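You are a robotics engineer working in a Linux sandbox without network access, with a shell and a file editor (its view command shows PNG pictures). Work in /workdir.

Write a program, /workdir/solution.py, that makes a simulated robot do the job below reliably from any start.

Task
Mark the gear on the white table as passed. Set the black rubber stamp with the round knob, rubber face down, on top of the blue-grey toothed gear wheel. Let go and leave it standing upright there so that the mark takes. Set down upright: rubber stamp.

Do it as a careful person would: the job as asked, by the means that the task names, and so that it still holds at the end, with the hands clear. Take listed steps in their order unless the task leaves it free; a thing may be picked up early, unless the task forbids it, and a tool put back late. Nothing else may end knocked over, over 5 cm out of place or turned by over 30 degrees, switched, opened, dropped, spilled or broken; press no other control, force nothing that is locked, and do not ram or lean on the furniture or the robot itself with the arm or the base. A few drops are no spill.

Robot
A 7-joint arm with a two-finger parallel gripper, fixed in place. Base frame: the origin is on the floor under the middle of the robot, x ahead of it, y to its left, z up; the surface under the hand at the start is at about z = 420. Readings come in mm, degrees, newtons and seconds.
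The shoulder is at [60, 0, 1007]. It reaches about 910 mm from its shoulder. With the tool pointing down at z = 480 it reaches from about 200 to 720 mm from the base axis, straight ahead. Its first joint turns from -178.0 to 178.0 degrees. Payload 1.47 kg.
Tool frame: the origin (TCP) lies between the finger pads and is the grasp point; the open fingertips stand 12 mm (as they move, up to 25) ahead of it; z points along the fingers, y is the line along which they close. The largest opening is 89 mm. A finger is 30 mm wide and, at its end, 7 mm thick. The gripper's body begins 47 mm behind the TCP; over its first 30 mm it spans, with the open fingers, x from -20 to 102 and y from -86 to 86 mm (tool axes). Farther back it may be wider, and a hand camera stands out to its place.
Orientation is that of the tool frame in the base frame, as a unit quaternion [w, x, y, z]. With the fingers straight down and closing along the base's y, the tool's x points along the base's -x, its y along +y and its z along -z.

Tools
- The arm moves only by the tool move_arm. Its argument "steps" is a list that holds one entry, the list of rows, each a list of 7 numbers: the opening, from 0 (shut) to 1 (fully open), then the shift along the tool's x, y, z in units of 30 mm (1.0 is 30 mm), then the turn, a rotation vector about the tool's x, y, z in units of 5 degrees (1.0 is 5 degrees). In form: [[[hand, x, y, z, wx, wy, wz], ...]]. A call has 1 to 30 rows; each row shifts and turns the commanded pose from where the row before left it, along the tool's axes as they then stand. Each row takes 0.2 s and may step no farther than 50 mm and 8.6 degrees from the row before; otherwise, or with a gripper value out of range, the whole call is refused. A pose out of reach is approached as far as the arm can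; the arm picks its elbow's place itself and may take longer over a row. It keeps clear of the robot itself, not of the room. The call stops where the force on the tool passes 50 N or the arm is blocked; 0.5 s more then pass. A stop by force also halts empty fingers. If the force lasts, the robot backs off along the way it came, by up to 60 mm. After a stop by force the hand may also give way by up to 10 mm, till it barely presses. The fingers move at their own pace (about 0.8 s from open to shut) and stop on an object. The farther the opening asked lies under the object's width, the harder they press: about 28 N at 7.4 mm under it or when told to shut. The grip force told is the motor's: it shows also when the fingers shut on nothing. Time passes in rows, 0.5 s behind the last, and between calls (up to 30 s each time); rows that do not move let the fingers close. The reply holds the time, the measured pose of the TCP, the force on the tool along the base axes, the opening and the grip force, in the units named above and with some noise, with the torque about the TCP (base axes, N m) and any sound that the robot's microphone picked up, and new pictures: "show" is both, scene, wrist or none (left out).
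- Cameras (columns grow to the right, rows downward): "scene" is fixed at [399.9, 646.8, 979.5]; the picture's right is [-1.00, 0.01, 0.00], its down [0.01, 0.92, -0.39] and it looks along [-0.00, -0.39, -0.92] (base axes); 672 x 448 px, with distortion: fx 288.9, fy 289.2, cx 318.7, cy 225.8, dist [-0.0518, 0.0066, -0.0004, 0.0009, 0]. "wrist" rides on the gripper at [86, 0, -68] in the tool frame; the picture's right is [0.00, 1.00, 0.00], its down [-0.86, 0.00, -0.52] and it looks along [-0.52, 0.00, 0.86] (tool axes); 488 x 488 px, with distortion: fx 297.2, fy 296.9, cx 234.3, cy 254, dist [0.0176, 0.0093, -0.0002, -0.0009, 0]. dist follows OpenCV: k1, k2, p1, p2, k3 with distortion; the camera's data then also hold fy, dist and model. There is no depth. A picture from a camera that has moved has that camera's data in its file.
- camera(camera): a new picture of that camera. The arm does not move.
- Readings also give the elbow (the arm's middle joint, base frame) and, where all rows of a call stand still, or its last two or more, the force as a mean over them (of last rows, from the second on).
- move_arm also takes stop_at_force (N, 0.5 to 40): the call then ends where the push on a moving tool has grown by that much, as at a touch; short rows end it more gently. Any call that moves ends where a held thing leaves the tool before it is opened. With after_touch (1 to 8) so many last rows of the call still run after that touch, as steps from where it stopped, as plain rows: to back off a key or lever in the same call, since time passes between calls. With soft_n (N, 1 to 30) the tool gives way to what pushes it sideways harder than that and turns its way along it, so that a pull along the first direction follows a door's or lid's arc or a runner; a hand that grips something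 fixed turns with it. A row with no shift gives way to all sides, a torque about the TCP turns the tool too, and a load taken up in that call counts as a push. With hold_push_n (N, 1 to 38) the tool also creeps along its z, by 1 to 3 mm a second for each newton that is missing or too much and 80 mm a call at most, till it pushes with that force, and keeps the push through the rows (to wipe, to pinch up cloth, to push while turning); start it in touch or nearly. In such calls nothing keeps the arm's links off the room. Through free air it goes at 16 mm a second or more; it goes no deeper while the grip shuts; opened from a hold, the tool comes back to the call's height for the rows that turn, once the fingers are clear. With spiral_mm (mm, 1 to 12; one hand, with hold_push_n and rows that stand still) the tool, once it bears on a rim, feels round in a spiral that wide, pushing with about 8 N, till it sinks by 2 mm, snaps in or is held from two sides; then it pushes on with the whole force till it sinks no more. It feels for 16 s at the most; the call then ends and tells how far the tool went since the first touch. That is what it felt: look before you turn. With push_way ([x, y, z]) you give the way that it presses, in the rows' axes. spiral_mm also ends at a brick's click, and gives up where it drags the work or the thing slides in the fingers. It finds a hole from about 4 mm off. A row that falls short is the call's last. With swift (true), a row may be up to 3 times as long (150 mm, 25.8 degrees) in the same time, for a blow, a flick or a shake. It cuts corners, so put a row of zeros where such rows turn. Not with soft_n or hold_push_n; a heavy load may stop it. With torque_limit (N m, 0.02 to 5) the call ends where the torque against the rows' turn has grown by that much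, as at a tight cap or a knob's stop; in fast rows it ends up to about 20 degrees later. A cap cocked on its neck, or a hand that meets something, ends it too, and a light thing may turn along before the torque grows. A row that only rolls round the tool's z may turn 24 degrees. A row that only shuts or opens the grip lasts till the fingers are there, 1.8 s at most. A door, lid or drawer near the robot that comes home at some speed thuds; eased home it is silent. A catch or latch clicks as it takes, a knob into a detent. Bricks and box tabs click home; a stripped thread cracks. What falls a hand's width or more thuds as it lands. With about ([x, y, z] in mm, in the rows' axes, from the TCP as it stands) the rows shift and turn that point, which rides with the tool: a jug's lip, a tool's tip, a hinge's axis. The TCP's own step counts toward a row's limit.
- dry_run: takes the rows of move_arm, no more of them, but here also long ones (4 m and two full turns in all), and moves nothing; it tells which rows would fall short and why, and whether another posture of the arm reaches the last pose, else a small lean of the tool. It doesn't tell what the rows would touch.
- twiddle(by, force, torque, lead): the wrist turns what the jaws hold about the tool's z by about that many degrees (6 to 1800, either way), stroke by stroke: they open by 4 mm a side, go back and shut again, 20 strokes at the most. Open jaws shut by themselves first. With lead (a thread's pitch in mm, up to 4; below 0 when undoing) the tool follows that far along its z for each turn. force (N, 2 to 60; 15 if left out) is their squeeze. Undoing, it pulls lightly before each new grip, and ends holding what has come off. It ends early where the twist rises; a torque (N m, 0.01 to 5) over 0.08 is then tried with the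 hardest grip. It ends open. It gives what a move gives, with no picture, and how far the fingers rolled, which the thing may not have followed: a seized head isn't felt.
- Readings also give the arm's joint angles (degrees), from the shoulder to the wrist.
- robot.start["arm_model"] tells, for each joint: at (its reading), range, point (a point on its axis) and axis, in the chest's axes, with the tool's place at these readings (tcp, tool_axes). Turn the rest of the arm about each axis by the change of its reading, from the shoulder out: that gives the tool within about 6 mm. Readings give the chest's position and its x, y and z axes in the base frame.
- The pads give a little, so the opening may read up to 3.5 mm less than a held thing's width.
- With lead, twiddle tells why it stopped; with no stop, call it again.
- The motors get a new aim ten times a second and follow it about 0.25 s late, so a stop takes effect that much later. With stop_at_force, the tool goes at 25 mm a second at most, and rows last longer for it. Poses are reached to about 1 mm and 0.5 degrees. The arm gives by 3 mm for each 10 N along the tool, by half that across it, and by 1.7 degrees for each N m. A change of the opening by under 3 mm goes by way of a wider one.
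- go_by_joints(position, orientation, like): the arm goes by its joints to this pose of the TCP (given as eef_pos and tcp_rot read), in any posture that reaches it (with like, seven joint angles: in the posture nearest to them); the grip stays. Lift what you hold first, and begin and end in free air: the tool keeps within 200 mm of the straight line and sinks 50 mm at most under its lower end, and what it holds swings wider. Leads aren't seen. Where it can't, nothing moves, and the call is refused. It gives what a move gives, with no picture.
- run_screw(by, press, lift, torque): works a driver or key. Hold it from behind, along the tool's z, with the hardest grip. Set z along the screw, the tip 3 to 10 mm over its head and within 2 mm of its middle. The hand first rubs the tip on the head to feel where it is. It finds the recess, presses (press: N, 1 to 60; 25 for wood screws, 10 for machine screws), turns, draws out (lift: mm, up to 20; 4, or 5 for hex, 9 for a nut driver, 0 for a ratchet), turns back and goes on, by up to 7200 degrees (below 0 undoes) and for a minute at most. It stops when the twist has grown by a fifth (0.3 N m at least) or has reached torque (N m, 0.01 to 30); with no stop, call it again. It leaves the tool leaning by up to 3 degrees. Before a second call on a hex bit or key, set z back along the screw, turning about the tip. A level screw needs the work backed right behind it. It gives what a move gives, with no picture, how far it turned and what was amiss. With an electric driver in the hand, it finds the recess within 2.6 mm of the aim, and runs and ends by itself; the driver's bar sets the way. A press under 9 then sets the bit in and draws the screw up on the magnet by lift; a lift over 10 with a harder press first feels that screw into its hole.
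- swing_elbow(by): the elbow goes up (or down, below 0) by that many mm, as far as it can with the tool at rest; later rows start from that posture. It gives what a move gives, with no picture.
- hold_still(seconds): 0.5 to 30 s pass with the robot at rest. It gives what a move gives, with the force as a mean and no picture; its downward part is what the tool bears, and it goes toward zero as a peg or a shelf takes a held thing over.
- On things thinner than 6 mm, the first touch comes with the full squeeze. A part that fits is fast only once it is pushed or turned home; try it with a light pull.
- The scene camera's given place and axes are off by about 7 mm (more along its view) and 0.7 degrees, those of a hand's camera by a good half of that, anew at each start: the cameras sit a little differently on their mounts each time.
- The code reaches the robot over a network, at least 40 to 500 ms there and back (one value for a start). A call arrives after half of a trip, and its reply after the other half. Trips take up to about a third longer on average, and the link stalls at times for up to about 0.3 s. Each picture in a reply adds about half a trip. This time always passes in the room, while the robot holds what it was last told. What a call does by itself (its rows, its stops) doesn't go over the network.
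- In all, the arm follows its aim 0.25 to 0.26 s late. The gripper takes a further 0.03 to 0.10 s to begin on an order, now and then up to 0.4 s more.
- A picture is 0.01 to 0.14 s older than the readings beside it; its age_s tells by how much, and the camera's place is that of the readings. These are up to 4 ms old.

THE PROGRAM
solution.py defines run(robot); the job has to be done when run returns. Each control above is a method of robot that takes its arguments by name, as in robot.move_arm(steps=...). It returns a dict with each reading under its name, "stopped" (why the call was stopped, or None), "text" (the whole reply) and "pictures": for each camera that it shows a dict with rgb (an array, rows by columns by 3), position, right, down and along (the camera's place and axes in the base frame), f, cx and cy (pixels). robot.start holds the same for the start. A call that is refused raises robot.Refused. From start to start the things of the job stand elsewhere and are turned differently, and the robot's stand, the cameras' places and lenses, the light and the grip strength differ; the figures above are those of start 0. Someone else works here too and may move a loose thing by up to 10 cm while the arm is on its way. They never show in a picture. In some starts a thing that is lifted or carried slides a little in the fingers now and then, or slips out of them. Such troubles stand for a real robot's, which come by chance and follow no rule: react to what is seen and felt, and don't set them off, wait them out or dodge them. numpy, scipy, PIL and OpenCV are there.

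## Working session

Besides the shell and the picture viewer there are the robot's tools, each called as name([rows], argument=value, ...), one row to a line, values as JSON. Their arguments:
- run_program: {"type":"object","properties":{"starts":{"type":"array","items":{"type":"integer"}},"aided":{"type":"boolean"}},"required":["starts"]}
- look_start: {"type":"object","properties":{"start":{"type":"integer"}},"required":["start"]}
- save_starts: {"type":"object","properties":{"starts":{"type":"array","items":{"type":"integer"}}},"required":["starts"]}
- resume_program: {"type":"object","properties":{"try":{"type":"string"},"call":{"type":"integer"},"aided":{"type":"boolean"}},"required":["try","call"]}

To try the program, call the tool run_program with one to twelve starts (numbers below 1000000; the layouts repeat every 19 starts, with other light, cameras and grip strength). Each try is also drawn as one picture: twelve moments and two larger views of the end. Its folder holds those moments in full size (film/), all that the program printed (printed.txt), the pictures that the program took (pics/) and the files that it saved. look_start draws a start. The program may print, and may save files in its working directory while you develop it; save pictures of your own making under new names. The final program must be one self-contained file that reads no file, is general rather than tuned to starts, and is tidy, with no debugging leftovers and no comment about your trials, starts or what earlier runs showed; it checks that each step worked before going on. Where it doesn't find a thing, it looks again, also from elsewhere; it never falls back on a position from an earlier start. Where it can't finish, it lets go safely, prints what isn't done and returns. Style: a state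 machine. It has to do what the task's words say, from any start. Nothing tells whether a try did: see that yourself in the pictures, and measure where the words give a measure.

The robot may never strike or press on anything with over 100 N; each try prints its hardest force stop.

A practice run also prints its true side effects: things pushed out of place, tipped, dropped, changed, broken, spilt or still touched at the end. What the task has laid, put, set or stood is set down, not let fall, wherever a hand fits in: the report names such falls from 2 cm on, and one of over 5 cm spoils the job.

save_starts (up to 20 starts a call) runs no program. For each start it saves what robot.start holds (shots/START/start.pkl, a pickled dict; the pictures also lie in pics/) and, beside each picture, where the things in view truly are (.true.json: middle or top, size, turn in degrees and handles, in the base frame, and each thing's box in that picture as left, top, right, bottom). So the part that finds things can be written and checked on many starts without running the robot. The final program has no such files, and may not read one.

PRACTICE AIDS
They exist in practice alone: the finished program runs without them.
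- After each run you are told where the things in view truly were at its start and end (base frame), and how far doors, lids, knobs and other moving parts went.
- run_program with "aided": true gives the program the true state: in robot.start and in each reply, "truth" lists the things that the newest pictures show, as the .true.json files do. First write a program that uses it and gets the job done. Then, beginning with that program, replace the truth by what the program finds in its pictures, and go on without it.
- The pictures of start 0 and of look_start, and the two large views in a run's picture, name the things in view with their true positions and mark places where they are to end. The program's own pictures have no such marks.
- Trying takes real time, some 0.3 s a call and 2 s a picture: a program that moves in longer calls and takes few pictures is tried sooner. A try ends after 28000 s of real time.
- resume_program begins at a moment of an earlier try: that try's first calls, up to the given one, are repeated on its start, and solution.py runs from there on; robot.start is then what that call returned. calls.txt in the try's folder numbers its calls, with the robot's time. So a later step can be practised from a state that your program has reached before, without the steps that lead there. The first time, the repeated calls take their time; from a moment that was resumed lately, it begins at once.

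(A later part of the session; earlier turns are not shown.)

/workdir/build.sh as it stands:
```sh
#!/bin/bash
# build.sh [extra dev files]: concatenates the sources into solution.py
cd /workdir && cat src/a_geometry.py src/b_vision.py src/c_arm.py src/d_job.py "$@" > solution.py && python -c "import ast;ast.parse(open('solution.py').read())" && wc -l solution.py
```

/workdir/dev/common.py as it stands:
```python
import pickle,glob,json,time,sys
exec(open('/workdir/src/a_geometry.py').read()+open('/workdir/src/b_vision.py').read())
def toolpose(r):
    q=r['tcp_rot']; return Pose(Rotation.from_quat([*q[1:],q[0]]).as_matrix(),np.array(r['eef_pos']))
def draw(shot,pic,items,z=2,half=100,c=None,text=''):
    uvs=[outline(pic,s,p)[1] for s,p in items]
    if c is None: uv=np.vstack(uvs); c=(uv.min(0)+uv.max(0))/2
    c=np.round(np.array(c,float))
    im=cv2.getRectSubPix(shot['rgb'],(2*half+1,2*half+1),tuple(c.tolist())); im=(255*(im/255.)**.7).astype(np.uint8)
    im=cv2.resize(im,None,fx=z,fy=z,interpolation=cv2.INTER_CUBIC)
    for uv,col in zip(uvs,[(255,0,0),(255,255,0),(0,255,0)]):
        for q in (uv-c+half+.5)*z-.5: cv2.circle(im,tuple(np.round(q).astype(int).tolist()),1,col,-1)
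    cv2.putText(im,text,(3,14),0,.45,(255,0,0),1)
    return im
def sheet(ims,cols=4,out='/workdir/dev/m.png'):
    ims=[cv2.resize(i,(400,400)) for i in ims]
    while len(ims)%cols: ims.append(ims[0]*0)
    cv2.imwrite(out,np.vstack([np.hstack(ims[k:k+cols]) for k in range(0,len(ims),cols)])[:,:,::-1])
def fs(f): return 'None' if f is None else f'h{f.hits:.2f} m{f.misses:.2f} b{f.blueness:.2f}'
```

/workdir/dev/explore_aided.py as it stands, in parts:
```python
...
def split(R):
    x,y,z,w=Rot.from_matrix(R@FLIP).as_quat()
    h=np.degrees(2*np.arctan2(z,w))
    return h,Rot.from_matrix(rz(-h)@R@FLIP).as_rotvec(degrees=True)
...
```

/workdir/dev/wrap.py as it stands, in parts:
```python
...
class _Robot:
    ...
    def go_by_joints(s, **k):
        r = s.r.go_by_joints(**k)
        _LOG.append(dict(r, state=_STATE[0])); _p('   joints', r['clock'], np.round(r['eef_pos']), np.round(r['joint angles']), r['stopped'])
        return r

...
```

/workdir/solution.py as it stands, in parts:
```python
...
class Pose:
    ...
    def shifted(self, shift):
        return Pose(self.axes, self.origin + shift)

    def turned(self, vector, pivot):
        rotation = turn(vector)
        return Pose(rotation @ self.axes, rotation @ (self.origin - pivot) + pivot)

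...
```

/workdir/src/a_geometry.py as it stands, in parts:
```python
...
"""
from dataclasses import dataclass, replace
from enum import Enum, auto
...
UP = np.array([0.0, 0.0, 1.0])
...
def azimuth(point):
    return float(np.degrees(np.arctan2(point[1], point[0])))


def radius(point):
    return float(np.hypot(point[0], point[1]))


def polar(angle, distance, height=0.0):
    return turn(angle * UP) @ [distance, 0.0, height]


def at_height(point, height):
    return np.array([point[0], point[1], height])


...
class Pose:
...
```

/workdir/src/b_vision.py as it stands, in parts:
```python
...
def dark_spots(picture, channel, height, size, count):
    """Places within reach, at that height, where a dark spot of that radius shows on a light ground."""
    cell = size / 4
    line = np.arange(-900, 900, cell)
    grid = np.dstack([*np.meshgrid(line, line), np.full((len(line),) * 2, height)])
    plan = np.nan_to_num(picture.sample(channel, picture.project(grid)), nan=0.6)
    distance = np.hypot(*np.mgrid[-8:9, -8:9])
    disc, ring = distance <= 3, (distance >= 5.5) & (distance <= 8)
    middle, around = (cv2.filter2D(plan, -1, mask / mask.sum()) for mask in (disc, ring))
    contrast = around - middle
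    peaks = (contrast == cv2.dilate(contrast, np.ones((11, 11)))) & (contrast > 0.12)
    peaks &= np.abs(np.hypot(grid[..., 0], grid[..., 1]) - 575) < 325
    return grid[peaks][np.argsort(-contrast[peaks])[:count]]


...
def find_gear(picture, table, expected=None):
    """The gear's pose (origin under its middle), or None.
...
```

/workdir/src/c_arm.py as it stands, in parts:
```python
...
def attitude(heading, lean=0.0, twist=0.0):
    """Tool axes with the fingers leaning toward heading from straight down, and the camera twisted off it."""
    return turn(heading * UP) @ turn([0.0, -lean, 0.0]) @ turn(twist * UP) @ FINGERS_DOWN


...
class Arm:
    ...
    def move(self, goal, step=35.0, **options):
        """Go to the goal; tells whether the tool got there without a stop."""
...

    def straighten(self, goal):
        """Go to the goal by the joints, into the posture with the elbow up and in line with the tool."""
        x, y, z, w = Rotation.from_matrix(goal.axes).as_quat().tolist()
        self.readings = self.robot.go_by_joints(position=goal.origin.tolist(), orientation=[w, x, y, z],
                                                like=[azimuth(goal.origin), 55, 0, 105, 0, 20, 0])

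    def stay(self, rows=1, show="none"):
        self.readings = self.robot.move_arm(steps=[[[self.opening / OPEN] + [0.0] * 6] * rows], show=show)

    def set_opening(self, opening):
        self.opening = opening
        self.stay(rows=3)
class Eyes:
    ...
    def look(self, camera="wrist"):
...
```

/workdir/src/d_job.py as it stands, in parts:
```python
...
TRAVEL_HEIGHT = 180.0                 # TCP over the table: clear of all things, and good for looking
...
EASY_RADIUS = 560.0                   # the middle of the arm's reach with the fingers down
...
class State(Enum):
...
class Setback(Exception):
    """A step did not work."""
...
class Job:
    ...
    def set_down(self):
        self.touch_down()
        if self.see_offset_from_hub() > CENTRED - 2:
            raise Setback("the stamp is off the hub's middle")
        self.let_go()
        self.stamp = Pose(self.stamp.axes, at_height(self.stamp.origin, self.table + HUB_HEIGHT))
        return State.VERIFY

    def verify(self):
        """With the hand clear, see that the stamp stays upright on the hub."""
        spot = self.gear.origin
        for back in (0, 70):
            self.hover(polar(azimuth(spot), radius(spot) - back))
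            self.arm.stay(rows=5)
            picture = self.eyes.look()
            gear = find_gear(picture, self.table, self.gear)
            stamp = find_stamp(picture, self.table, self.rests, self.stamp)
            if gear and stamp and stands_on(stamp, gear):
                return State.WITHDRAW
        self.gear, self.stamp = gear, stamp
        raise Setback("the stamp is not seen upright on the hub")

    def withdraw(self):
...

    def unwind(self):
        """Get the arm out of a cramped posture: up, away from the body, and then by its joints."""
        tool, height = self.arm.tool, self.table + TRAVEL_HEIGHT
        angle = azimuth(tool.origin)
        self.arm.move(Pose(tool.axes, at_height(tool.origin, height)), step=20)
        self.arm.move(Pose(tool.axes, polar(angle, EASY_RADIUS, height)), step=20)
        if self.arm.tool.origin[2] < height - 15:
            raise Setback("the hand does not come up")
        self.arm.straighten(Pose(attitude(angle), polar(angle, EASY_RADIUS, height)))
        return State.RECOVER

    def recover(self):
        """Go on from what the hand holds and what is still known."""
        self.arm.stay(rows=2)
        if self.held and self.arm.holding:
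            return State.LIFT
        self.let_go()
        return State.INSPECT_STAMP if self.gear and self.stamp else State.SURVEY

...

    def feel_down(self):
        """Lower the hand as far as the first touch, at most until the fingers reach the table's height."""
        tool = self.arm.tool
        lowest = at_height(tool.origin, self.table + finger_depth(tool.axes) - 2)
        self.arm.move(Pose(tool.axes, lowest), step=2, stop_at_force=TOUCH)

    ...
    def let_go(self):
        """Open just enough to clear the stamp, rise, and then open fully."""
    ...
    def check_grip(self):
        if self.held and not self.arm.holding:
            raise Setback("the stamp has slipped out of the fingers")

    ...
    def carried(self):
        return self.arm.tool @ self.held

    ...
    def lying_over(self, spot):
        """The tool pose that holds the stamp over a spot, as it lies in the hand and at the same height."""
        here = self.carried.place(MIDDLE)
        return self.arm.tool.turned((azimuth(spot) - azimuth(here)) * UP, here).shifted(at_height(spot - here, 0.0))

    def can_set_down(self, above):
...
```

```bash
cd /workdir && f() { cut -c1-200 | sed "s/F \[[^]]*\]//; s/('G'.*)//"; }; sed -n 38,80p runs/036_start1061/trace.txt | f
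```

```text
CARRY
   46.0 26 n [282 363 525] w 31.0 27.7  q [ 61  64   0 130   6 -32   3] ('S', [291.0, 384.0, 534.0], -22.0, 93)    
ALIGN
   46.8 1 w [282 364 525] w 31.0 28.2  q [ 61  64   0 130   6 -32   3] ('S', [290.0, 384.0, 534.0], -22.0, 93)    
       find_gear None 0.2s
   47.7 1 s [282 364 525] w 31.0 27.7  q [ 61  64   0 130   6 -32   3] ('S', [290.0, 384.0, 534.0], -22.0, 93)    
       find_gear [282.6 355.1 416.6] yaw -0 tilt 0.0 h0.69 m0.02 b1.63 l0.37 0.1s 
!! Setback('the gear is not under the stamp')
RECOVER
   48.8 2 n [282 364 525] w 31.0 28.3  q [ 61  64   0 130   6 -32   3] ('S', [290.0, 384.0, 534.0], -22.0, 93)    
LIFT
   49.6 1 n [282 364 527] w 31.0 28.0  q [ 61  64   0 130   6 -32   3] ('S', [290.0, 384.0, 536.0], -22.0, 93)    
CARRY
   50.5 1 n [282 357 527] w 31.0 27.7  q [ 60  64   0 131   5 -32   3] ('S', [290.0, 377.0, 536.0], -22.0, 92)    
ALIGN
   51.2 1 w [282 356 527] w 31.0 27.5  q [ 60  64   0 131   5 -32   3] ('S', [290.0, 377.0, 536.0], -22.0, 92)    
       find_gear None 0.1s
   52.1 1 s [282 356 527] w 31.0 28.2  q [ 60  64   0 131   5 -32   3] ('S', [290.0, 377.0, 536.0], -22.0, 92)    
       find_gear [283.3 356.6 425.2] yaw 0 tilt 0.0 h0.69 m0.02 b1.66 l0.37 0.1s 
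!! Setback('the gear is not under the stamp')
RECOVER
   53.2 2 n [282 356 527] w 31.0 27.6  q [ 60  64   0 131   5 -32   3] ('S', [290.0, 377.0, 536.0], -22.0, 92)    
LIFT
   54.0 1 n [282 356 527] w 31.0 28.4  q [ 60  64   0 131   5 -32   3] ('S', [290.0, 377.0, 536.0], -22.0, 92)    
CARRY
   54.9 1 n [283 356 527] w 31.0 28.2  q [ 58  64   2 131   7 -33   1] ('S', [291.0, 377.0, 536.0], -23.0, 93)    
ALIGN
   55.7 1 w [283 356 527] w 31.0 27.6  q [ 58  64   2 131   7 -32   1] ('S', [291.0, 377.0, 536.0], -23.0, 93)    
       find_gear None 0.2s
   56.6 1 s [283 356 527] w 31.0 27.1  q [ 58  64   2 131   7 -32   1] ('S', [291.0, 377.0, 536.0], -23.0, 93)    
       find_gear [282.7 355.4 418.9] yaw 0 tilt 0.0 h0.73 m0.02 b1.65 l0.37 0.1s 
!! Setback('the gear is not under the stamp')
RECOVER
   57.7 2 n [283 356 527] w 31.0 27.5  q [ 58  64   2 131   7 -32   1] ('S', [291.0, 377.0, 536.0], -23.0, 93)    
LIFT
   58.5 1 n [283 356 527] w 31.0 27.7  q [ 58  64   2 131   7 -32   1] ('S', [291.0, 377.0, 536.0], -23.0, 93)    
CARRY
   59.4 1 n [283 356 527] w 31.0 27.7  q [ 58  64   2 131   7 -32   1] ('S', [291.0, 377.0, 536.0], -23.0, 93)    
ALIGN
   60.1 1 w [283 356 527] w 31.0 27.8  q [ 58  64   2 131   7 -32   1] ('S', [291.0, 377.0, 536.0], -23.0, 93)    
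       find_gear None 0.1s
   61.0 1 s [283 356 527] w 31.0 27.5  q [ 58  64   2 131   7 -32   1] ('S', [291.0, 377.0, 536.0], -23.0, 93)    
       find_gear [282.6 355.1 416.7] yaw -0 tilt 0.0 h0.73 m0.02 b1.65 l0.37 0.1s 
```

```bash
cd /workdir && python - <<'EOF'
p='src/d_job.py'; s=open(p).read()
def rep(old,new):
    global s
    assert s.count(old)==1,old; s=s.replace(old,new)
a=s.index('    def unwind(self):'); b=s.index('    def recover(self):')
s=s[:a]+'''    def unwind(self):
        self.straighten_arm()
        return State.RECOVER

'''+s[b:]
rep('''    def feel_down(self):
''','''    def straighten_arm(self):
        """Get the arm out of a cramped posture: up, away from the body, and then by its joints."""
        tool, height = self.arm.tool, self.table + TRAVEL_HEIGHT
        angle = azimuth(tool.origin)
        self.arm.move(Pose(tool.axes, at_height(tool.origin, height)), step=20)
        self.arm.move(Pose(tool.axes, polar(angle, EASY_RADIUS, height)), step=20)
        if self.arm.tool.origin[2] < height - 15:
            raise Setback("the hand does not come up")
        self.arm.straighten(Pose(attitude(angle), polar(angle, EASY_RADIUS, height)))

    def feel_down(self):
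''')
rep('''        self.let_go()
        return State.INSPECT_GEAR if self.gear else State.SURVEY
''','''        self.let_go()
        self.straighten_arm()
        return State.INSPECT_GEAR if self.gear else State.SURVEY
''')
rep('''        picture = self.eyes.look()
        self.check_grip()
        self.gear = find_gear(picture, self.table, self.gear)
        if not self.gear:
            self.gear = find_gear(self.eyes.look("scene"), self.table)
            raise Setback("the gear is not under the stamp")
        return radius(self.carried.origin - self.gear.origin)
''','''        picture, before = self.eyes.look(), self.gear
        self.check_grip()
        self.gear = find_gear(picture, self.table, before)
        if self.gear:
            return radius(self.carried.origin - self.gear.origin)
        seen = find_gear(self.eyes.look("scene"), self.table)
        if seen and radius(seen.origin - before.origin) > 25:     # else it takes a look with a free hand
            self.gear = seen
        raise Setback("the gear is not seen under the stamp")
''')
open(p,'w').write(s)
EOF
./build.sh dev/wrap.py dev/scn_lay.py
```

```text
1134 solution.py
```

run_program(starts=[1061,1063,1072,1073,1074,1075,1076,1077,1078,1079,1080,1081], aided=true)

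```text
start 1061: the program ran to its end; ended at 180 s after 106 calls; force stops 0; side effects: none; picture: runs/037_start1061/film.png
truly, at the start (base frame, mm): rubber stamp middle [713.0, 154.0, 459.0], turned -75.0 degrees; drive gear middle [284.0, 366.0, 433.0], turned -87.0 degrees
truly, at the end (base frame, mm): rubber stamp middle [282.0, 364.0, 485.0], turned -53.0 degrees; drive gear middle [284.0, 366.0, 433.0], turned -86.0 degrees
CARRY: the stamp has slipped out of the fingers
DESCEND: the stamp has moved
LIFT: the stamp has slipped out of the fingers
Done: the stamp stands upright on the gear.

start 1063: the program ran to its end; ended at 114 s after 63 calls; force stops 0; side effects: none; picture: runs/037_start1063/film.png
truly, at the start (base frame, mm): rubber stamp middle [289.0, 370.0, 459.0], turned -53.0 degrees; drive gear middle [103.0, 522.0, 433.0], turned -25.0 degrees; ink pad middle [492.0, 498.0, 428.0], turned 45.0 degrees
truly, at the end (base frame, mm): rubber stamp middle [103.0, 522.0, 485.0], turned -30.0 degrees; drive gear middle [103.0, 522.0, 433.0], turned -25.0 degrees
CARRY: dev drop
TIP_UP: the stamp has slipped out of the fingers
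Done: the stamp stands upright on the gear.

start 1072: the program ran to its end; ended at 125 s after 74 calls; force stops 0; side effects: none; picture: runs/037_start1072/film.png
truly, at the start (base frame, mm): rubber stamp middle [530.0, -26.0, 459.0], turned -49.0 degrees; drive gear middle [441.0, 321.0, 433.0], turned 87.0 degrees
truly, at the end (base frame, mm): rubber stamp middle [439.0, 321.0, 485.0], turned 40.0 degrees; drive gear middle [441.0, 321.0, 433.0], turned 87.0 degrees; ink pad middle [715.0, 275.0, 428.0], turned 45.0 degrees
CARRY: dev drop
Done: the stamp stands upright on the gear.

start 1073: the program ran to its end; ended at 289 s after 165 calls; force stops 0; side effects: none; picture: runs/037_start1073/film.png
truly, at the start (base frame, mm): rubber stamp middle [475.0, 336.0, 459.0], turned 123.0 degrees; drive gear middle [463.0, 519.0, 433.0], turned 1.0 degrees
truly, at the end (base frame, mm): rubber stamp middle [462.0, 518.0, 485.0], turned -41.0 degrees; drive gear middle [463.0, 519.0, 433.0], turned 1.0 degrees; ink pad middle [716.0, 404.0, 428.0], turned 45.0 degrees
CARRY: dev lay
SET_ASIDE: the stamp has slipped out of the fingers
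SET_ASIDE: the stamp has slipped out of the fingers
TIP_UP: the stamp has slipped out of the fingers
SET_ASIDE: it found no way there; nothing moved
Done: the stamp stands upright on the gear.

start 1074: the program ran to its end; ended at 132 s after 70 calls; force stops 0; side effects: none; picture: runs/037_start1074/film.png
truly, at the start (base frame, mm): rubber stamp middle [375.0, -9.0, 459.0], turned -125.0 degrees; drive gear middle [565.0, 149.0, 433.0], turned 60.0 degrees
truly, at the end (base frame, mm): rubber stamp middle [563.0, 148.0, 485.0], turned -166.0 degrees; drive gear middle [565.0, 149.0, 433.0], turned 60.0 degrees; ink pad middle [700.0, 34.0, 428.0], turned 0.0 degrees
CARRY: dev drop
Done: the stamp stands upright on the gear.

start 1075: the program ran to its end; ended at 338 s after 194 calls; force stops 0; side effects: none; picture: runs/037_start1075/film.png
truly, at the start (base frame, mm): rubber stamp middle [384.0, 235.0, 459.0], turned -66.0 degrees; drive gear middle [268.0, 548.0, 433.0], turned 157.0 degrees; ink pad middle [476.0, 447.0, 428.0], turned 45.0 degrees
truly, at the end (base frame, mm): rubber stamp middle [268.0, 549.0, 485.0], turned -27.0 degrees; drive gear middle [268.0, 548.0, 433.0], turned 157.0 degrees; ink pad middle [477.0, 449.0, 428.0], turned 45.0 degrees
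LIFT: the stamp has slipped out of the fingers
LIFT: the stamp has slipped out of the fingers
CARRY: dev lay
DESCEND: the stamp has moved
CARRY: the stamp has slipped out of the fingers
CARRY: the stamp has slipped out of the fingers
Done: the stamp stands upright on the gear.

start 1076: the program ran to its end; ended at 267 s after 137 calls; force stops 0; side effects: none; picture: runs/037_start1076/film.png
truly, at the start (base frame, mm): rubber stamp middle [549.0, 186.0, 459.0], turned -28.0 degrees; drive gear middle [373.0, 280.0, 433.0], turned -74.0 degrees
truly, at the end (base frame, mm): rubber stamp middle [371.0, 279.0, 485.0], turned -47.0 degrees; drive gear middle [373.0, 280.0, 433.0], turned -74.0 degrees; ink pad middle [613.0, 377.0, 428.0], turned 45.0 degrees
CARRY: dev drop
TIP_UP: the stamp has slipped out of the fingers
CARRY: the stamp has slipped out of the fingers
Done: the stamp stands upright on the gear.

start 1077: the program ran to its end; ended at 109 s after 67 calls; force stops 0; side effects: none; picture: runs/037_start1077/film.png
truly, at the start (base frame, mm): rubber stamp middle [318.0, 379.0, 459.0], turned -168.0 degrees; drive gear middle [297.0, 604.0, 433.0], turned 40.0 degrees
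truly, at the end (base frame, mm): rubber stamp middle [298.0, 605.0, 485.0], turned -162.0 degrees; drive gear middle [297.0, 604.0, 433.0], turned 41.0 degrees; ink pad middle [622.0, 523.0, 428.0], turned 45.0 degrees
CARRY: the arm does not reach that far
VERIFY: the stamp is not seen upright on the hub
Done: the stamp stands upright on the gear.

start 1078: the program ran to its end; ended at 136 s after 75 calls; force stops 0; side effects: none; picture: runs/037_start1078/film.png
truly, at the start (base frame, mm): rubber stamp middle [689.0, 225.0, 459.0], turned -112.0 degrees; drive gear middle [342.0, 445.0, 433.0], turned -10.0 degrees
truly, at the end (base frame, mm): rubber stamp middle [340.0, 443.0, 485.0], turned -129.0 degrees; drive gear middle [342.0, 445.0, 433.0], turned -10.0 degrees; ink pad middle [639.0, 422.0, 428.0], turned 45.0 degrees
CARRY: dev drop
Done: the stamp stands upright on the gear.

start 1079: the program ran to its end; ended at 246 s after 137 calls; force stops 0; side effects: none; picture: runs/037_start1079/film.png
truly, at the start (base frame, mm): rubber stamp middle [491.0, 278.0, 459.0], turned -155.0 degrees; drive gear middle [219.0, 578.0, 433.0], turned -80.0 degrees; ink pad middle [545.0, 375.0, 428.0], turned 45.0 degrees
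truly, at the end (base frame, mm): rubber stamp middle [220.0, 577.0, 485.0], turned 174.0 degrees; drive gear middle [219.0, 578.0, 433.0], turned -80.0 degrees
LIFT: the stamp has slipped out of the fingers
CARRY: dev lay
TIP_UP: the stamp has slipped out of the fingers
TIP_UP: the stamp has slipped out of the fingers
CARRY: the stamp has slipped out of the fingers
Done: the stamp stands upright on the gear.

start 1080: the program ran to its end; ended at 153 s after 73 calls; force stops 0; side effects: none; picture: runs/037_start1080/film.png
truly, at the start (base frame, mm): rubber stamp middle [713.0, 154.0, 459.0], turned -75.0 degrees; drive gear middle [284.0, 366.0, 433.0], turned -87.0 degrees
truly, at the end (base frame, mm): rubber stamp middle [284.0, 364.0, 485.0], turned -38.0 degrees; drive gear middle [284.0, 366.0, 433.0], turned -87.0 degrees
CARRY: dev drop
Done: the stamp stands upright on the gear.

start 1081: the program ran to its end; ended at 283 s after 145 calls; force stops 0; side effects: none; picture: runs/037_start1081/film.png
truly, at the start (base frame, mm): rubber stamp middle [634.0, -24.0, 459.0], turned -112.0 degrees; drive gear middle [392.0, 554.0, 433.0], turned 118.0 degrees; ink pad middle [609.0, 227.0, 428.0], turned 45.0 degrees
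truly, at the end (base frame, mm): rubber stamp middle [392.0, 554.0, 485.0], turned 36.0 degrees; drive gear middle [392.0, 554.0, 433.0], turned 118.0 degrees
CARRY: dev lay
SET_ASIDE: the stamp has slipped out of the fingers
TIP_UP: the stamp has slipped out of the fingers
INSPECT_STAMP: the stamp is not where it was seen
CARRY: the stamp has slipped out of the fingers
Done: the stamp stands upright on the gear.
```

```bash
cd /workdir && f() { cut -c1-200 | sed "s/F \[[^]]*\]//; s/('G'.*)//"; }; grep -n -B8 -A16 "no way there" runs/037_start1073/trace.txt | f; grep -h "joints" runs/03[5-7]_*/trace.txt | wc -l; grep -h -B1 "   joints" runs/03[5-7]_*/trace.txt | grep -o "q \[[^]]*\]\|\] \[[^]]*\] None" | paste - - | awk '{print}' | sort -k4 | head -40
```

```text
168-   235.3 6 n [471 331 539] w 31.5 20.1  q [ 14  78  40 100  63 -37 -84] ('S', [471.0, 331.0, 500.0], -55.0, 4)    
169-   240.6 30 n [473 333 499] w 31.5 19.3  q [ 16  84  38  94  60 -36 -83] ('S', [473.0, 333.0, 460.0], -55.0, 4)  stopped in row 23: the force on the t
170-   241.7 27 n [472 333 500] w 31.5 20.1  q [ 16  84  38  94  60 -36 -82] ('S', [471.0, 333.0, 460.0], -55.0, 4)  stopped in row 2: the force on the to
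171-   243.2 3 n [472 333 500] w 52.4 0.0  q [ 16  84  38  94  60 -36 -82] ('S', [471.0, 332.0, 459.0], -55.0, 0)    
172-   245.1 6 n [472 334 600] w 52.4 0.0  q [ 13  68  42 106  73 -36 -88] ('S', [471.0, 332.0, 459.0], -55.0, 0)    
173-   246.8 3 n [472 334 600] w 89.0 0.1  q [ 13  68  42 106  73 -36 -88] ('S', [471.0, 332.0, 459.0], -55.0, 0)    
174-   247.7 1 n [472 334 600] w 89.0 0.1  q [ 13  68  42 106  73 -36 -88] ('S', [471.0, 332.0, 459.0], -55.0, 0)    
175-   248.7 1 n [458 324 601] w 89.0 0.0  q [ 11  67  43 111  68 -38 -83] ('S', [471.0, 332.0, 459.0], -55.0, 0)    
176:!! Refused('it found no way there; nothing moved')
177-RECOVER
178-   250.0 2 n [458 324 601] w 89.0 0.1  q [ 11  67  43 111  68 -38 -83] ('S', [471.0, 332.0, 459.0], -55.0, 0)    
179-   251.2 3 n [458 324 601] w 89.0 0.1  q [ 11  67  43 111  68 -38 -83] ('S', [471.0, 332.0, 459.0], -55.0, 0)    
180-   252.5 3 n [458 324 601] w 89.0 0.0  q [ 11  67  43 111  68 -38 -83] ('S', [471.0, 332.0, 459.0], -55.0, 0)    
181-INSPECT_STAMP
182-   253.8 3 n [474 334 600] w 89.0 0.0  q [  18   89   54   58  112  -61 -146] ('S', [471.0, 332.0, 459.0], -55.0, 0)    
183-   254.7 1 w [475 334 600] w 89.0 0.1  q [  18   89   55   58  112  -61 -146] ('S', [471.0, 332.0, 459.0], -55.0, 0)    
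184-       find_stamp [470.8 332.4 460.2] yaw 125 tilt 0.4 h1.00 m0.00 b1.54 l0.22 0.1s 
185-DESCEND
186-   256.6 3 n [470 332 592] w 89.0 0.2  q [ 17  67  38 101  83 -33 -95] ('S', [471.0, 332.0, 459.0], -55.0, 0)    
187-   259.5 6 n [472 332 539] w 89.0 0.0  q [ 20  75  34  96  77 -30 -91] ('S', [471.0, 332.0, 459.0], -55.0, 0)    
188-   260.4 1 w [472 332 539] w 89.0 0.1  q [ 20  75  34  96  77 -31 -91] ('S', [471.0, 332.0, 459.0], -55.0, 0)    
189-       find_stamp [471.2 332.4 460.1] yaw 126 tilt 0.2 h1.00 m0.00 b1.55 l0.26 0.1s 
190-   263.4 6 n [471 333 482] w 89.0 0.1  q [ 23  83  31  88  72 -28 -86] ('S', [471.0, 332.0, 459.0], -55.0, 0)    
191-   264.3 1 w [471 332 482] w 89.0 0.0  q [ 23  83  31  88  72 -29 -86] ('S', [471.0, 332.0, 459.0], -55.0, 0)    
192-       find_stamp [471.2 332.4 459.7] yaw 125 tilt 0.3 h1.00 m0.00 b1.69 l0.20 0.1s 
21
q [  90   87  -36   43 -138  -58  169]	] [ 79.  54.   0. 104.  -0.  22.   6.] None
q [  89   88  -36   42 -138  -59  169]	] [ 79.  54.   0. 104.  -1.  22.   6.] None
q [ 15  50  -1 113   3  18  -1]	] [ 15.  50.  -1. 114.   3.  16.  -0.] None
q [ 15  50  -1 113   4  19  -1]	] [ 15.  50.  -1. 114.   4.  16.  -1.] None
q [ 34  50  -2 113   6  16  -5]	] [ 34.  50.  -3. 113.   8.  17.  -2.] None
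q [ 36  51   3 110  -6  21   8]	] [ 38.  51.   1. 112.  -4.  18.   6.] None
q [ 22  52   0 127   2 -19   1]	] [ 23.  50.  -2. 114.   5.  16.  -1.] None
q [ 15  52   0 127   4 -19  -2]	] [ 15.  50.  -1. 114.   4.  16.  -2.] None
q [ -2  52   1 128   2 -20  -2]	] [ -4.  50.   2. 115.  -6.  16.   4.] None
q [ 19  52   4 126  15 -19 -12]	] [ 23.  50.  -2. 114.   5.  16.  -1.] None
q [ 38  52  -2 125   0 -17   6]	] [ 38.  51.  -2. 112.   7.  17.  -1.] None
q [ 22  52  -2 127  -1 -18   4]	] [ 23.  50.  -2. 114.   5.  16.  -1.] None
q [  1  52 -10 126 -25 -20  25]	] [ -6.  50.   2. 115.  -6.  16.   4.] None
q [ 52  53   3 107  -6  23  10]	] [ 55.  52.   0. 109.  -0.  19.   6.] None
q [  5  53  14 125  29 -20 -30]	] [ 16.  50.  -2. 114.   5.  16.  -2.] None
q [  9  66  40 113  66 -35 -79]	] [ 38.  51.  -2. 112.   6.  17.  -1.] None
q [ 79  66 -42 106  71  40 -40]	] [ 40.  51.  -3. 112.   7.  18.  -1.] None
q [ 65  74 -54 107  83  51 -46]	] [ 15.  50.  -2. 114.   6.  16.  -3.] None
q [ 56  77 -53 116 -57 -48  89]	] [ 18.  50.  -2. 114.   4.  16.  -2.] None
q [ 57  78 -54 116 -57 -48  91]	] [ 18.  50.  -2. 114.   5.  16.  -2.] None
q [ 62  88 -63 114 -54 -58 100]	] [ 16.  50.  -2. 114.   4.  16.  -1.] None
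```

```bash
cd /workdir && python - <<'EOF'
p='src/c_arm.py'; s=open(p).read()
def rep(old,new):
    global s
    assert s.count(old)==1,old; s=s.replace(old,new)
a=s.index('    def straighten('); b=s.index('    def stay(')
s=s[:a]+'''    def straighten(self, goal):
        """Go by the joints into the posture with the elbow up: at the goal, or higher if no way leads there."""
        x, y, z, w = Rotation.from_matrix(goal.axes).as_quat().tolist()
        posture = [azimuth(goal.origin), 55, 0, 105, 0, 20, 0]
        for rise in (0, 50, 100):
            with suppress(self.robot.Refused):
                self.readings = self.robot.go_by_joints(position=(goal.origin + rise * UP).tolist(),
                                                        orientation=[w, x, y, z], like=posture)
                return

'''+s[b:]
open(p,'w').write(s)
p='src/a_geometry.py'; s=open(p).read()
rep('from dataclasses import','from contextlib import suppress\nfrom dataclasses import')
open(p,'w').write(s)
EOF
cat dev/scn_shift.py; ./build.sh dev/wrap.py dev/scn_shift.py
```

```text
def _dev_run(robot):
    rng = np.random.default_rng(int(abs(robot.start['pictures']['scene']['position'][0]) * 1000))
    def jolt(state, what):
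        f = getattr(Job, state)
        def once(self):
            setattr(Job, state, f)
            d = polar(rng.uniform(0, 360), rng.uniform(50, 100))
            _p('DEV SHIFT', what, d.round())
            if getattr(self, what): setattr(self, what, getattr(self, what).shifted(d))
            return f(self)
        setattr(Job, state, once)
    jolt('inspect_gear', 'gear'); jolt('inspect_stamp', 'stamp'); jolt('descend', 'stamp'); jolt('lift', 'gear')
    _run(robot)
1108 solution.py
```

run_program(starts=[1082,1083,1084,1085,1086,1087,1088,1089,1090,1091,1092,1093], aided=true)

```text
start 1082: the program ran to its end; ended at 65 s after 38 calls; force stops 0; side effects: none; picture: runs/038_start1082/film.png
truly, at the start (base frame, mm): rubber stamp middle [289.0, 370.0, 459.0], turned -53.0 degrees; drive gear middle [103.0, 522.0, 433.0], turned -25.0 degrees
truly, at the end (base frame, mm): rubber stamp middle [104.0, 521.0, 485.0], turned -26.0 degrees; drive gear middle [103.0, 522.0, 433.0], turned -25.0 degrees
DESCEND: the stamp has moved
Done: the stamp stands upright on the gear.

start 1083: the program ran to its end; ended at 419 s after 221 calls; force stops 0; side effects: none; picture: runs/038_start1083/film.png
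truly, at the start (base frame, mm): rubber stamp middle [570.0, 151.0, 459.0], turned 155.0 degrees; drive gear middle [204.0, 651.0, 433.0], turned 159.0 degrees; ink pad middle [637.0, 467.0, 428.0], turned 45.0 degrees
truly, at the end (base frame, mm): rubber stamp middle [202.0, 650.0, 485.0], turned 156.0 degrees; drive gear middle [204.0, 651.0, 433.0], turned 159.0 degrees
DESCEND: the stamp has moved
CARRY: the stamp has slipped out of the fingers
CARRY: the stamp has slipped out of the fingers
CARRY: the stamp has slipped out of the fingers
CARRY: the stamp has slipped out of the fingers
Done: the stamp stands upright on the gear.

start 1084: the program ran to its end; ended at 69 s after 39 calls; force stops 0; side effects: none; picture: runs/038_start1084/film.png
truly, at the start (base frame, mm): rubber stamp middle [417.0, -141.0, 459.0], turned 66.0 degrees; drive gear middle [674.0, 17.0, 433.0], turned 13.0 degrees
truly, at the end (base frame, mm): rubber stamp middle [674.0, 18.0, 485.0], turned 85.0 degrees; drive gear middle [674.0, 17.0, 433.0], turned 13.0 degrees; ink pad middle [550.0, -184.0, 428.0], turned 0.0 degrees
DESCEND: the stamp has moved
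Done: the stamp stands upright on the gear.

start 1085: the program ran to its end; ended at 68 s after 38 calls; force stops 0; side effects: none; picture: runs/038_start1085/film.png
truly, at the start (base frame, mm): rubber stamp middle [506.0, 295.0, 459.0], turned 74.0 degrees; drive gear middle [148.0, 514.0, 433.0], turned -15.0 degrees; ink pad middle [518.0, 490.0, 428.0], turned 45.0 degrees
truly, at the end (base frame, mm): rubber stamp middle [148.0, 513.0, 485.0], turned 118.0 degrees; drive gear middle [148.0, 514.0, 433.0], turned -15.0 degrees
DESCEND: the stamp has moved
Done: the stamp stands upright on the gear.

start 1086: the program ran to its end; ended at 80 s after 43 calls; force stops 0; side effects: none; picture: runs/038_start1086/film.png
truly, at the start (base frame, mm): rubber stamp middle [433.0, 594.0, 459.0], turned 33.0 degrees; drive gear middle [266.0, 496.0, 433.0], turned 85.0 degrees; ink pad middle [550.0, 510.0, 428.0], turned 45.0 degrees
truly, at the end (base frame, mm): rubber stamp middle [266.0, 496.0, 485.0], turned 41.0 degrees; drive gear middle [266.0, 496.0, 433.0], turned 85.0 degrees; ink pad middle [550.0, 510.0, 428.0], turned 45.0 degrees
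DESCEND: the stamp has moved
ALIGN: the gear is not seen under the stamp
Done: the stamp stands upright on the gear.

start 1087: the program ran to its end; ended at 79 s after 54 calls; force stops 0; side effects: none; picture: runs/038_start1087/film.png
truly, at the start (base frame, mm): rubber stamp middle [455.0, 292.0, 459.0], turned 28.0 degrees; drive gear middle [400.0, 486.0, 433.0], turned 18.0 degrees
truly, at the end (base frame, mm): rubber stamp middle [398.0, 486.0, 485.0], turned 36.0 degrees; drive gear middle [400.0, 486.0, 433.0], turned 18.0 degrees
DESCEND: the stamp has moved
LIFT: the stamp has slipped out of the fingers
Done: the stamp stands upright on the gear.

start 1088: the program ran to its end; ended at 70 s after 39 calls; force stops 0; side effects: none; picture: runs/038_start1088/film.png
truly, at the start (base frame, mm): rubber stamp middle [388.0, 189.0, 459.0], turned 68.0 degrees; drive gear middle [115.0, 438.0, 433.0], turned -37.0 degrees; ink pad middle [550.0, 451.0, 428.0], turned 45.0 degrees
truly, at the end (base frame, mm): rubber stamp middle [115.0, 436.0, 485.0], turned 118.0 degrees; drive gear middle [115.0, 438.0, 433.0], turned -37.0 degrees
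DESCEND: the stamp has moved
Done: the stamp stands upright on the gear.

start 1089: the program ran to its end; ended at 75 s after 39 calls; force stops 0; side effects: none; picture: runs/038_start1089/film.png
truly, at the start (base frame, mm): rubber stamp middle [427.0, 71.0, 459.0], turned -129.0 degrees; drive gear middle [481.0, 484.0, 433.0], turned 79.0 degrees; ink pad middle [750.0, 169.0, 428.0], turned 45.0 degrees
truly, at the end (base frame, mm): rubber stamp middle [481.0, 482.0, 485.0], turned -92.0 degrees; drive gear middle [481.0, 484.0, 433.0], turned 79.0 degrees
DESCEND: the stamp has moved
Done: the stamp stands upright on the gear.

start 1090: the program ran to its end; ended at 58 s after 38 calls; force stops 0; side effects: none; picture: runs/038_start1090/film.png
truly, at the start (base frame, mm): rubber stamp middle [274.0, 263.0, 459.0], turned 21.0 degrees; drive gear middle [173.0, 530.0, 433.0], turned -88.0 degrees
truly, at the end (base frame, mm): rubber stamp middle [172.0, 531.0, 485.0], turned 50.0 degrees; drive gear middle [173.0, 530.0, 433.0], turned -88.0 degrees
DESCEND: the stamp has moved
Done: the stamp stands upright on the gear.

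start 1091: the program ran to its end; ended at 61 s after 39 calls; force stops 0; side effects: none; picture: runs/038_start1091/film.png
truly, at the start (base frame, mm): rubber stamp middle [530.0, -26.0, 459.0], turned -49.0 degrees; drive gear middle [441.0, 321.0, 433.0], turned 87.0 degrees; ink pad middle [715.0, 275.0, 428.0], turned 45.0 degrees
truly, at the end (base frame, mm): rubber stamp middle [441.0, 322.0, 485.0], turned -9.0 degrees; drive gear middle [441.0, 321.0, 433.0], turned 87.0 degrees; ink pad middle [715.0, 275.0, 428.0], turned 45.0 degrees
DESCEND: the stamp has moved
Done: the stamp stands upright on the gear.

start 1092: the program ran to its end; ended at 63 s after 38 calls; force stops 0; side effects: none; picture: runs/038_start1092/film.png
truly, at the start (base frame, mm): rubber stamp middle [475.0, 336.0, 459.0], turned 123.0 degrees; drive gear middle [463.0, 519.0, 433.0], turned 1.0 degrees
truly, at the end (base frame, mm): rubber stamp middle [464.0, 517.0, 485.0], turned 136.0 degrees; drive gear middle [463.0, 519.0, 433.0], turned 1.0 degrees; ink pad middle [716.0, 404.0, 428.0], turned 45.0 degrees
DESCEND: the stamp has moved
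Done: the stamp stands upright on the gear.

start 1093: the program ran to its end; ended at 66 s after 41 calls; force stops 0; side effects: none; picture: runs/038_start1093/film.png
truly, at the start (base frame, mm): rubber stamp middle [375.0, -9.0, 459.0], turned -125.0 degrees; drive gear middle [565.0, 149.0, 433.0], turned 60.0 degrees
truly, at the end (base frame, mm): rubber stamp middle [565.0, 148.0, 485.0], turned -109.0 degrees; drive gear middle [565.0, 149.0, 433.0], turned 60.0 degrees; ink pad middle [700.0, 34.0, 428.0], turned 0.0 degrees
DESCEND: the stamp has moved
Done: the stamp stands upright on the gear.
```

```bash
cd /workdir && ./build.sh && python - <<'EOF'
import ast,re,collections
s=open('/workdir/solution.py').read(); t=ast.parse(s)
words=collections.Counter(re.findall(r'[A-Za-z_]\w*',s))
defs=set()
for n in ast.walk(t):
    if isinstance(n,(ast.FunctionDef,ast.ClassDef)): defs.add(n.name)
    elif isinstance(n,(ast.Import,ast.ImportFrom)): defs|={(a.asname or a.name) for a in n.names}
    elif isinstance(n,ast.Name) and isinstance(n.ctx,ast.Store): defs.add(n.id)
    elif isinstance(n,ast.Attribute) and isinstance(n.ctx,ast.Store): defs.add(n.attr)
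print('once only:',[d for d in defs if words[d]<2 and words[d.upper()]<2])
print('long:',[(i+1,len(l)) for i,l in enumerate(s.split('\n')) if len(l)>115])
print(re.findall(r'truth|open\(|pickle|trial|debug|start\b',s))
EOF
sed -n '/finding the things/,/the arm$/p' solution.py; sed -n '/^class State/,/def descend/p' solution.py
```

```text
1020 solution.py
once only: ['run', '__matmul__']
long: [(1008, 116)]
['start']
# ---------------------------------------------------------------- finding the things

GEAR_PLAY = np.array([40.0, 40.0, 4.0, 0.0, 0.0, 0.0])
UPRIGHT_PLAY = np.array([40.0, 40.0, 6.0, 2.0, 2.0, 30.0])
TOPPLED_PLAY = np.array([40.0, 40.0, 6.0, 8.0, 8.0, 30.0])
UPRIGHT = 8.0                         # a stamp that tilts more than this has toppled
HALF_TURN = Pose(turn(180 * UP), np.zeros(3))
SURE = 0.8                            # a fit with this score ends a search

# How the stamp may rest: its turn from upright, and the height of its lowest point over the table.
UPRIGHT_RESTS = [([0, 0, 0], 0), ([0, 0, 0], HUB_HEIGHT)]
ALL_RESTS = UPRIGHT_RESTS + [([89, 0, 0], 0), ([0, 107, 0], 0), ([20, 0, 0], 5), ([89, 0, 0], 20),
                             *(([angle, 0, 0], 0) for angle in (65, 110, 120, 130)),
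                             *(([0, angle, 0], 0) for angle in (20, 45, 78, 130))]


def best_of(fits):
    return max(fits, key=lambda fit: fit.score, default=None)


def find_gear(picture, table, expected=None):
    """The gear's pose (origin under its middle), or None.

    Once it is expected, the stamp may hide a part of its outline.
    """
    def plausible(fit):
        return fit.score > (0.42 if expected else 0.65) and fit.misses < 0.2 and 1.15 < fit.blueness < 2.7

    guesses = [Pose(np.eye(3), at_height(spot, table))
               for spot in dark_spots(picture, GEAR.channel, table + 15, 45, 6)]
    guesses = [rough_match(picture, GEAR, guess)[1] for guess in guesses]
    guesses += [expected] if expected else []
    best = best_of(filter(plausible, (refine(picture, GEAR, guess, GEAR_PLAY) for guess in guesses)))
    return best and best.pose


def lowest_point(stamp):
    return stamp.place(np.vstack(STAMP.parts))[:, 2].min()


def looks_like_stamp(picture, fit):
    """A toppled stamp has so many outlines that it must also be black, and show its knob."""
    sight = fit.pose.origin - picture.position
    shows_knob = fit.pose.axes[:, 2] @ sight < 0.87 * np.linalg.norm(sight)
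    distinct = fit.pose.tilt < UPRIGHT or (shows_knob and fit.lightness < 0.45)
    return distinct and fit.misses < 0.2 and fit.blueness < 1.9


def above_table(picture, fit, table):
    """A fit that reaches clearly into the table is drawn toward the camera, and marked down for it."""
    middle = fit.pose.place(MIDDLE)
    sunk = max(table - 3 - picture.doubt - lowest_point(fit.pose), 0.0)
    pose = fit.pose.shifted(picture.along_ray(middle, middle[2] + sunk) - middle)
    return replace(fit, pose=pose, misses=fit.misses + 0.025 * sunk)


def stamp_guesses(picture, spots, lean, height):
    """The poses with that lean and height of the lowest point that best match the dark spots."""
    matches = []
    for heading in range(0, 360 if any(lean) else 180, 15):
        rest = Pose(turn(heading * UP) @ turn(lean), np.zeros(3))
        rest = rest.shifted((height - lowest_point(rest)) * UP)
        middle = rest.place(MIDDLE)
        matches += [rough_match(picture, STAMP, rest.shifted(picture.along_ray(spot, middle[2]) - middle))
                    for spot in spots]
    return [guess for _, guess in sorted(matches, key=lambda match: -match[0])[:6]]


def fit_stamp(picture, table, guess):
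    """Fits near a guess, with the label on either side."""
    play = TOPPLED_PLAY if guess.tilt > UPRIGHT else UPRIGHT_PLAY
    near = best_of(refine(picture, STAMP, guess, play, reaches) for reaches in (FAR_FIRST, NEAR_ONLY)).pose
    fits = [refine(picture, STAMP, pose, play, NEAR_ONLY) for pose in (near, near @ HALF_TURN)]
    return [above_table(picture, fit, table) for fit in fits if looks_like_stamp(picture, fit)]


def find_stamp(picture, table, rests, expected=None):
    """The stamp's pose (origin in the middle of its rubber face), or None.

    The nearer it is to where it was expected, the less of its outline has to show.
    """
    def plausible(fit):
        distance = np.linalg.norm(fit.pose.place(KNOB) - expected.place(KNOB)) if expected else np.inf
        return fit.hits > np.interp(distance, [10, 45], [0.5, 0.72])

    best = best_of(filter(plausible, fit_stamp(picture, table, expected))) if expected else None
    spots = dark_spots(picture, STAMP.channel, table + 35, 16, 8)
    for lean, height in rests:
        if best and best.score > SURE:
            break
        guesses = stamp_guesses(picture, spots, lean, table + height)
        fits = [fit for guess in guesses for fit in fit_stamp(picture, table, guess)]
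        best = best_of(filter(plausible, fits + ([best] if best else [])))
    return best and best.pose


def camera_error(shot, tool, opening):
    """How far the wrist camera sits from its given place (tool axes), told by the open fingers."""
    fit = refine(Picture(shot, 0.0), open_fingers(opening), tool, np.array([6.0, 6.0, 6.0, 0.0, 0.0, 0.0]))
    return tool.axes.T @ (tool.origin - fit.pose.origin) if fit.score > SURE else None


# ---------------------------------------------------------------- the arm
class State(Enum):
    SURVEY = auto()
    INSPECT_GEAR = auto()
    INSPECT_STAMP = auto()
    DESCEND = auto()
    GRIP = auto()
    LIFT = auto()
    CARRY = auto()
    ALIGN = auto()
    SET_DOWN = auto()
    VERIFY = auto()
    WITHDRAW = auto()
    SEARCH_AT_GEAR = auto()
    TIP_UP = auto()
    SET_ASIDE = auto()
    UNWIND = auto()
    RECOVER = auto()
    GIVE_UP = auto()
    END = auto()


class Setback(Exception):
    """A step did not work."""


class OutOfReach(Setback):
    """The arm fell short of a pose."""


def lean_for(distance):
    """The outward lean of the fingers with which the arm reaches that far."""
    return float(np.clip((distance - 660) / 4, 0, 30))


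def finger_depth(axes):
    """How far below the TCP the fingers reach when they hold the knob."""
    return -(np.vstack(hand_parts(KNOB_WIDTH)) @ axes[2]).min()


def stands_on(stamp, gear):
    foot, knob = stamp.origin - gear.origin, stamp.place(KNOB) - gear.origin
    return max(radius(foot), radius(knob)) < CENTRED and abs(foot[2] - HUB_HEIGHT) < 10


class Job:
    """Each state is the method of its name: it returns the next state, or raises Setback."""

    def __init__(self, robot):
        self.arm = Arm(robot)
        self.eyes = Eyes(self.arm)
        self.views = cycle(VIEWS)
        self.table = TABLE_Z
        self.gear = None              # poses where last seen; None while unknown
        self.stamp = None
        self.rests = UPRIGHT_RESTS    # how the stamp is sought, until it has been handled or missed
        self.held = None              # the stamp's pose in the tool frame, while it is gripped
        self.grip_point = KNOB        # where and how the stamp is to be gripped
        self.grip_axes = None
        self.approaches = 0           # since the last grip that took
        self.clear_spot = None        # near where the stamp stood at first

    def step(self, state):
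        """Run one state, and tell the next."""
        try:
            return getattr(self, state.name.lower())()
        except (Setback, self.arm.robot.Refused) as reason:
            print(f"{state.name}: {reason}")
            if state is State.GIVE_UP:
                return State.END
            return State.UNWIND if isinstance(reason, OutOfReach) else State.RECOVER

    # ---- states of the plain way

    def survey(self):
        """Find roughly what is unknown, from one view after another."""
        for camera, angle in islice(self.views, len(VIEWS)):
            if angle is not None:
                self.travel(Pose(attitude(angle, 25), polar(angle, 540, self.table + CLEAR_HEIGHT)))
            picture = self.eyes.look(camera)
            self.gear = self.gear or find_gear(picture, self.table)
            self.stamp = self.stamp or find_stamp(picture, self.table, self.rests)
            if self.gear and self.stamp:
                return State.INSPECT_GEAR
        print(f"The {'stamp' if self.gear else 'gear'} does not show in any wide view.")
        if self.rests is UPRIGHT_RESTS:
            self.rests = ALL_RESTS
            return State.SURVEY
        return State.SEARCH_AT_GEAR if self.gear else State.GIVE_UP

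    def inspect_gear(self):
        self.hover(self.gear.origin)
        self.gear = find_gear(self.eyes.look(), self.table, self.gear)
        if not self.gear:
            raise Setback("the gear is not where it was seen")
        self.table = self.gear.origin[2]
        return State.INSPECT_STAMP

    def inspect_stamp(self):
        """See how the stamp rests, and choose a grip: another one after every two that failed."""
        self.hover(self.stamp.place(KNOB))
        self.see_stamp()
        if self.toppled and self.arm.cramped:
            return State.UNWIND
        if self.clear_spot is None:
            self.clear_spot = polar(azimuth(self.stamp.origin), np.clip(radius(self.stamp.origin), 430, 680))
        ways = self.ways_to_grip()
        first = self.approaches // 2 % len(ways)
        self.approaches += 1
        for (point, lean, twist), more in product(ways[first:] + ways[:first], (0, 7, 14)):
            self.grip_point = point
            self.grip_axes = attitude(azimuth(self.stamp.place(point)), lean + more, twist)
            if self.has_room(self.grip_pose(0)) and self.arm.can_reach(self.grip_pose(110), self.grip_pose(0)):
                return State.DESCEND
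        raise Setback("the stamp is out of reach")

    def descend(self):
```

```bash
cd /workdir && export OMP_NUM_THREADS=1 && python - <<'EOF'
def rep(old,new):
    global s
    assert s.count(old)==1,old; s=s.replace(old,new)
p='src/b_vision.py'; s=open(p).read()
rep('''    peaks &= np.abs(np.hypot(grid[..., 0], grid[..., 1]) - 575) < 325
''','''    x, y = grid[..., 0], grid[..., 1]
    peaks &= (np.hypot(x, y) > 250) & (np.hypot(x, y) < 900) & (x > -150)
''')
rep('''    """Places within reach, at that height, where a dark spot of that radius shows on a light ground."""''',
    '''    """Places before or beside the robot, at that height, where a dark spot of that radius shows."""''')
rep('''    """A toppled stamp has so many outlines that it must also be black, and show its knob."""''',
    '''    """Other things can match one of a toppled stamp's many outlines: it must also be black and show its knob."""''')
open(p,'w').write(s)
p='src/d_job.py'; s=open(p).read()
rep('''        return self.arm.tool.turned((azimuth(spot) - azimuth(here)) * UP, here).shifted(at_height(spot - here, 0.0))
''','''        turned = self.arm.tool.turned((azimuth(spot) - azimuth(here)) * UP, here)
        return turned.shifted(at_height(spot - here, 0.0))
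''')
open(p,'w').write(s)
EOF
./build.sh && cp solution.py dev/final_v1.py && awk 'length>115' solution.py; timeout 500 python dev/t_scene.py | grep -v "^ *\["
```

```text
1022 solution.py
('scene', 'drive gear') 59
('scene', 'rubber stamp') 59
('wrist', 'rubber stamp') 42
('wrist', 'drive gear') 24
```

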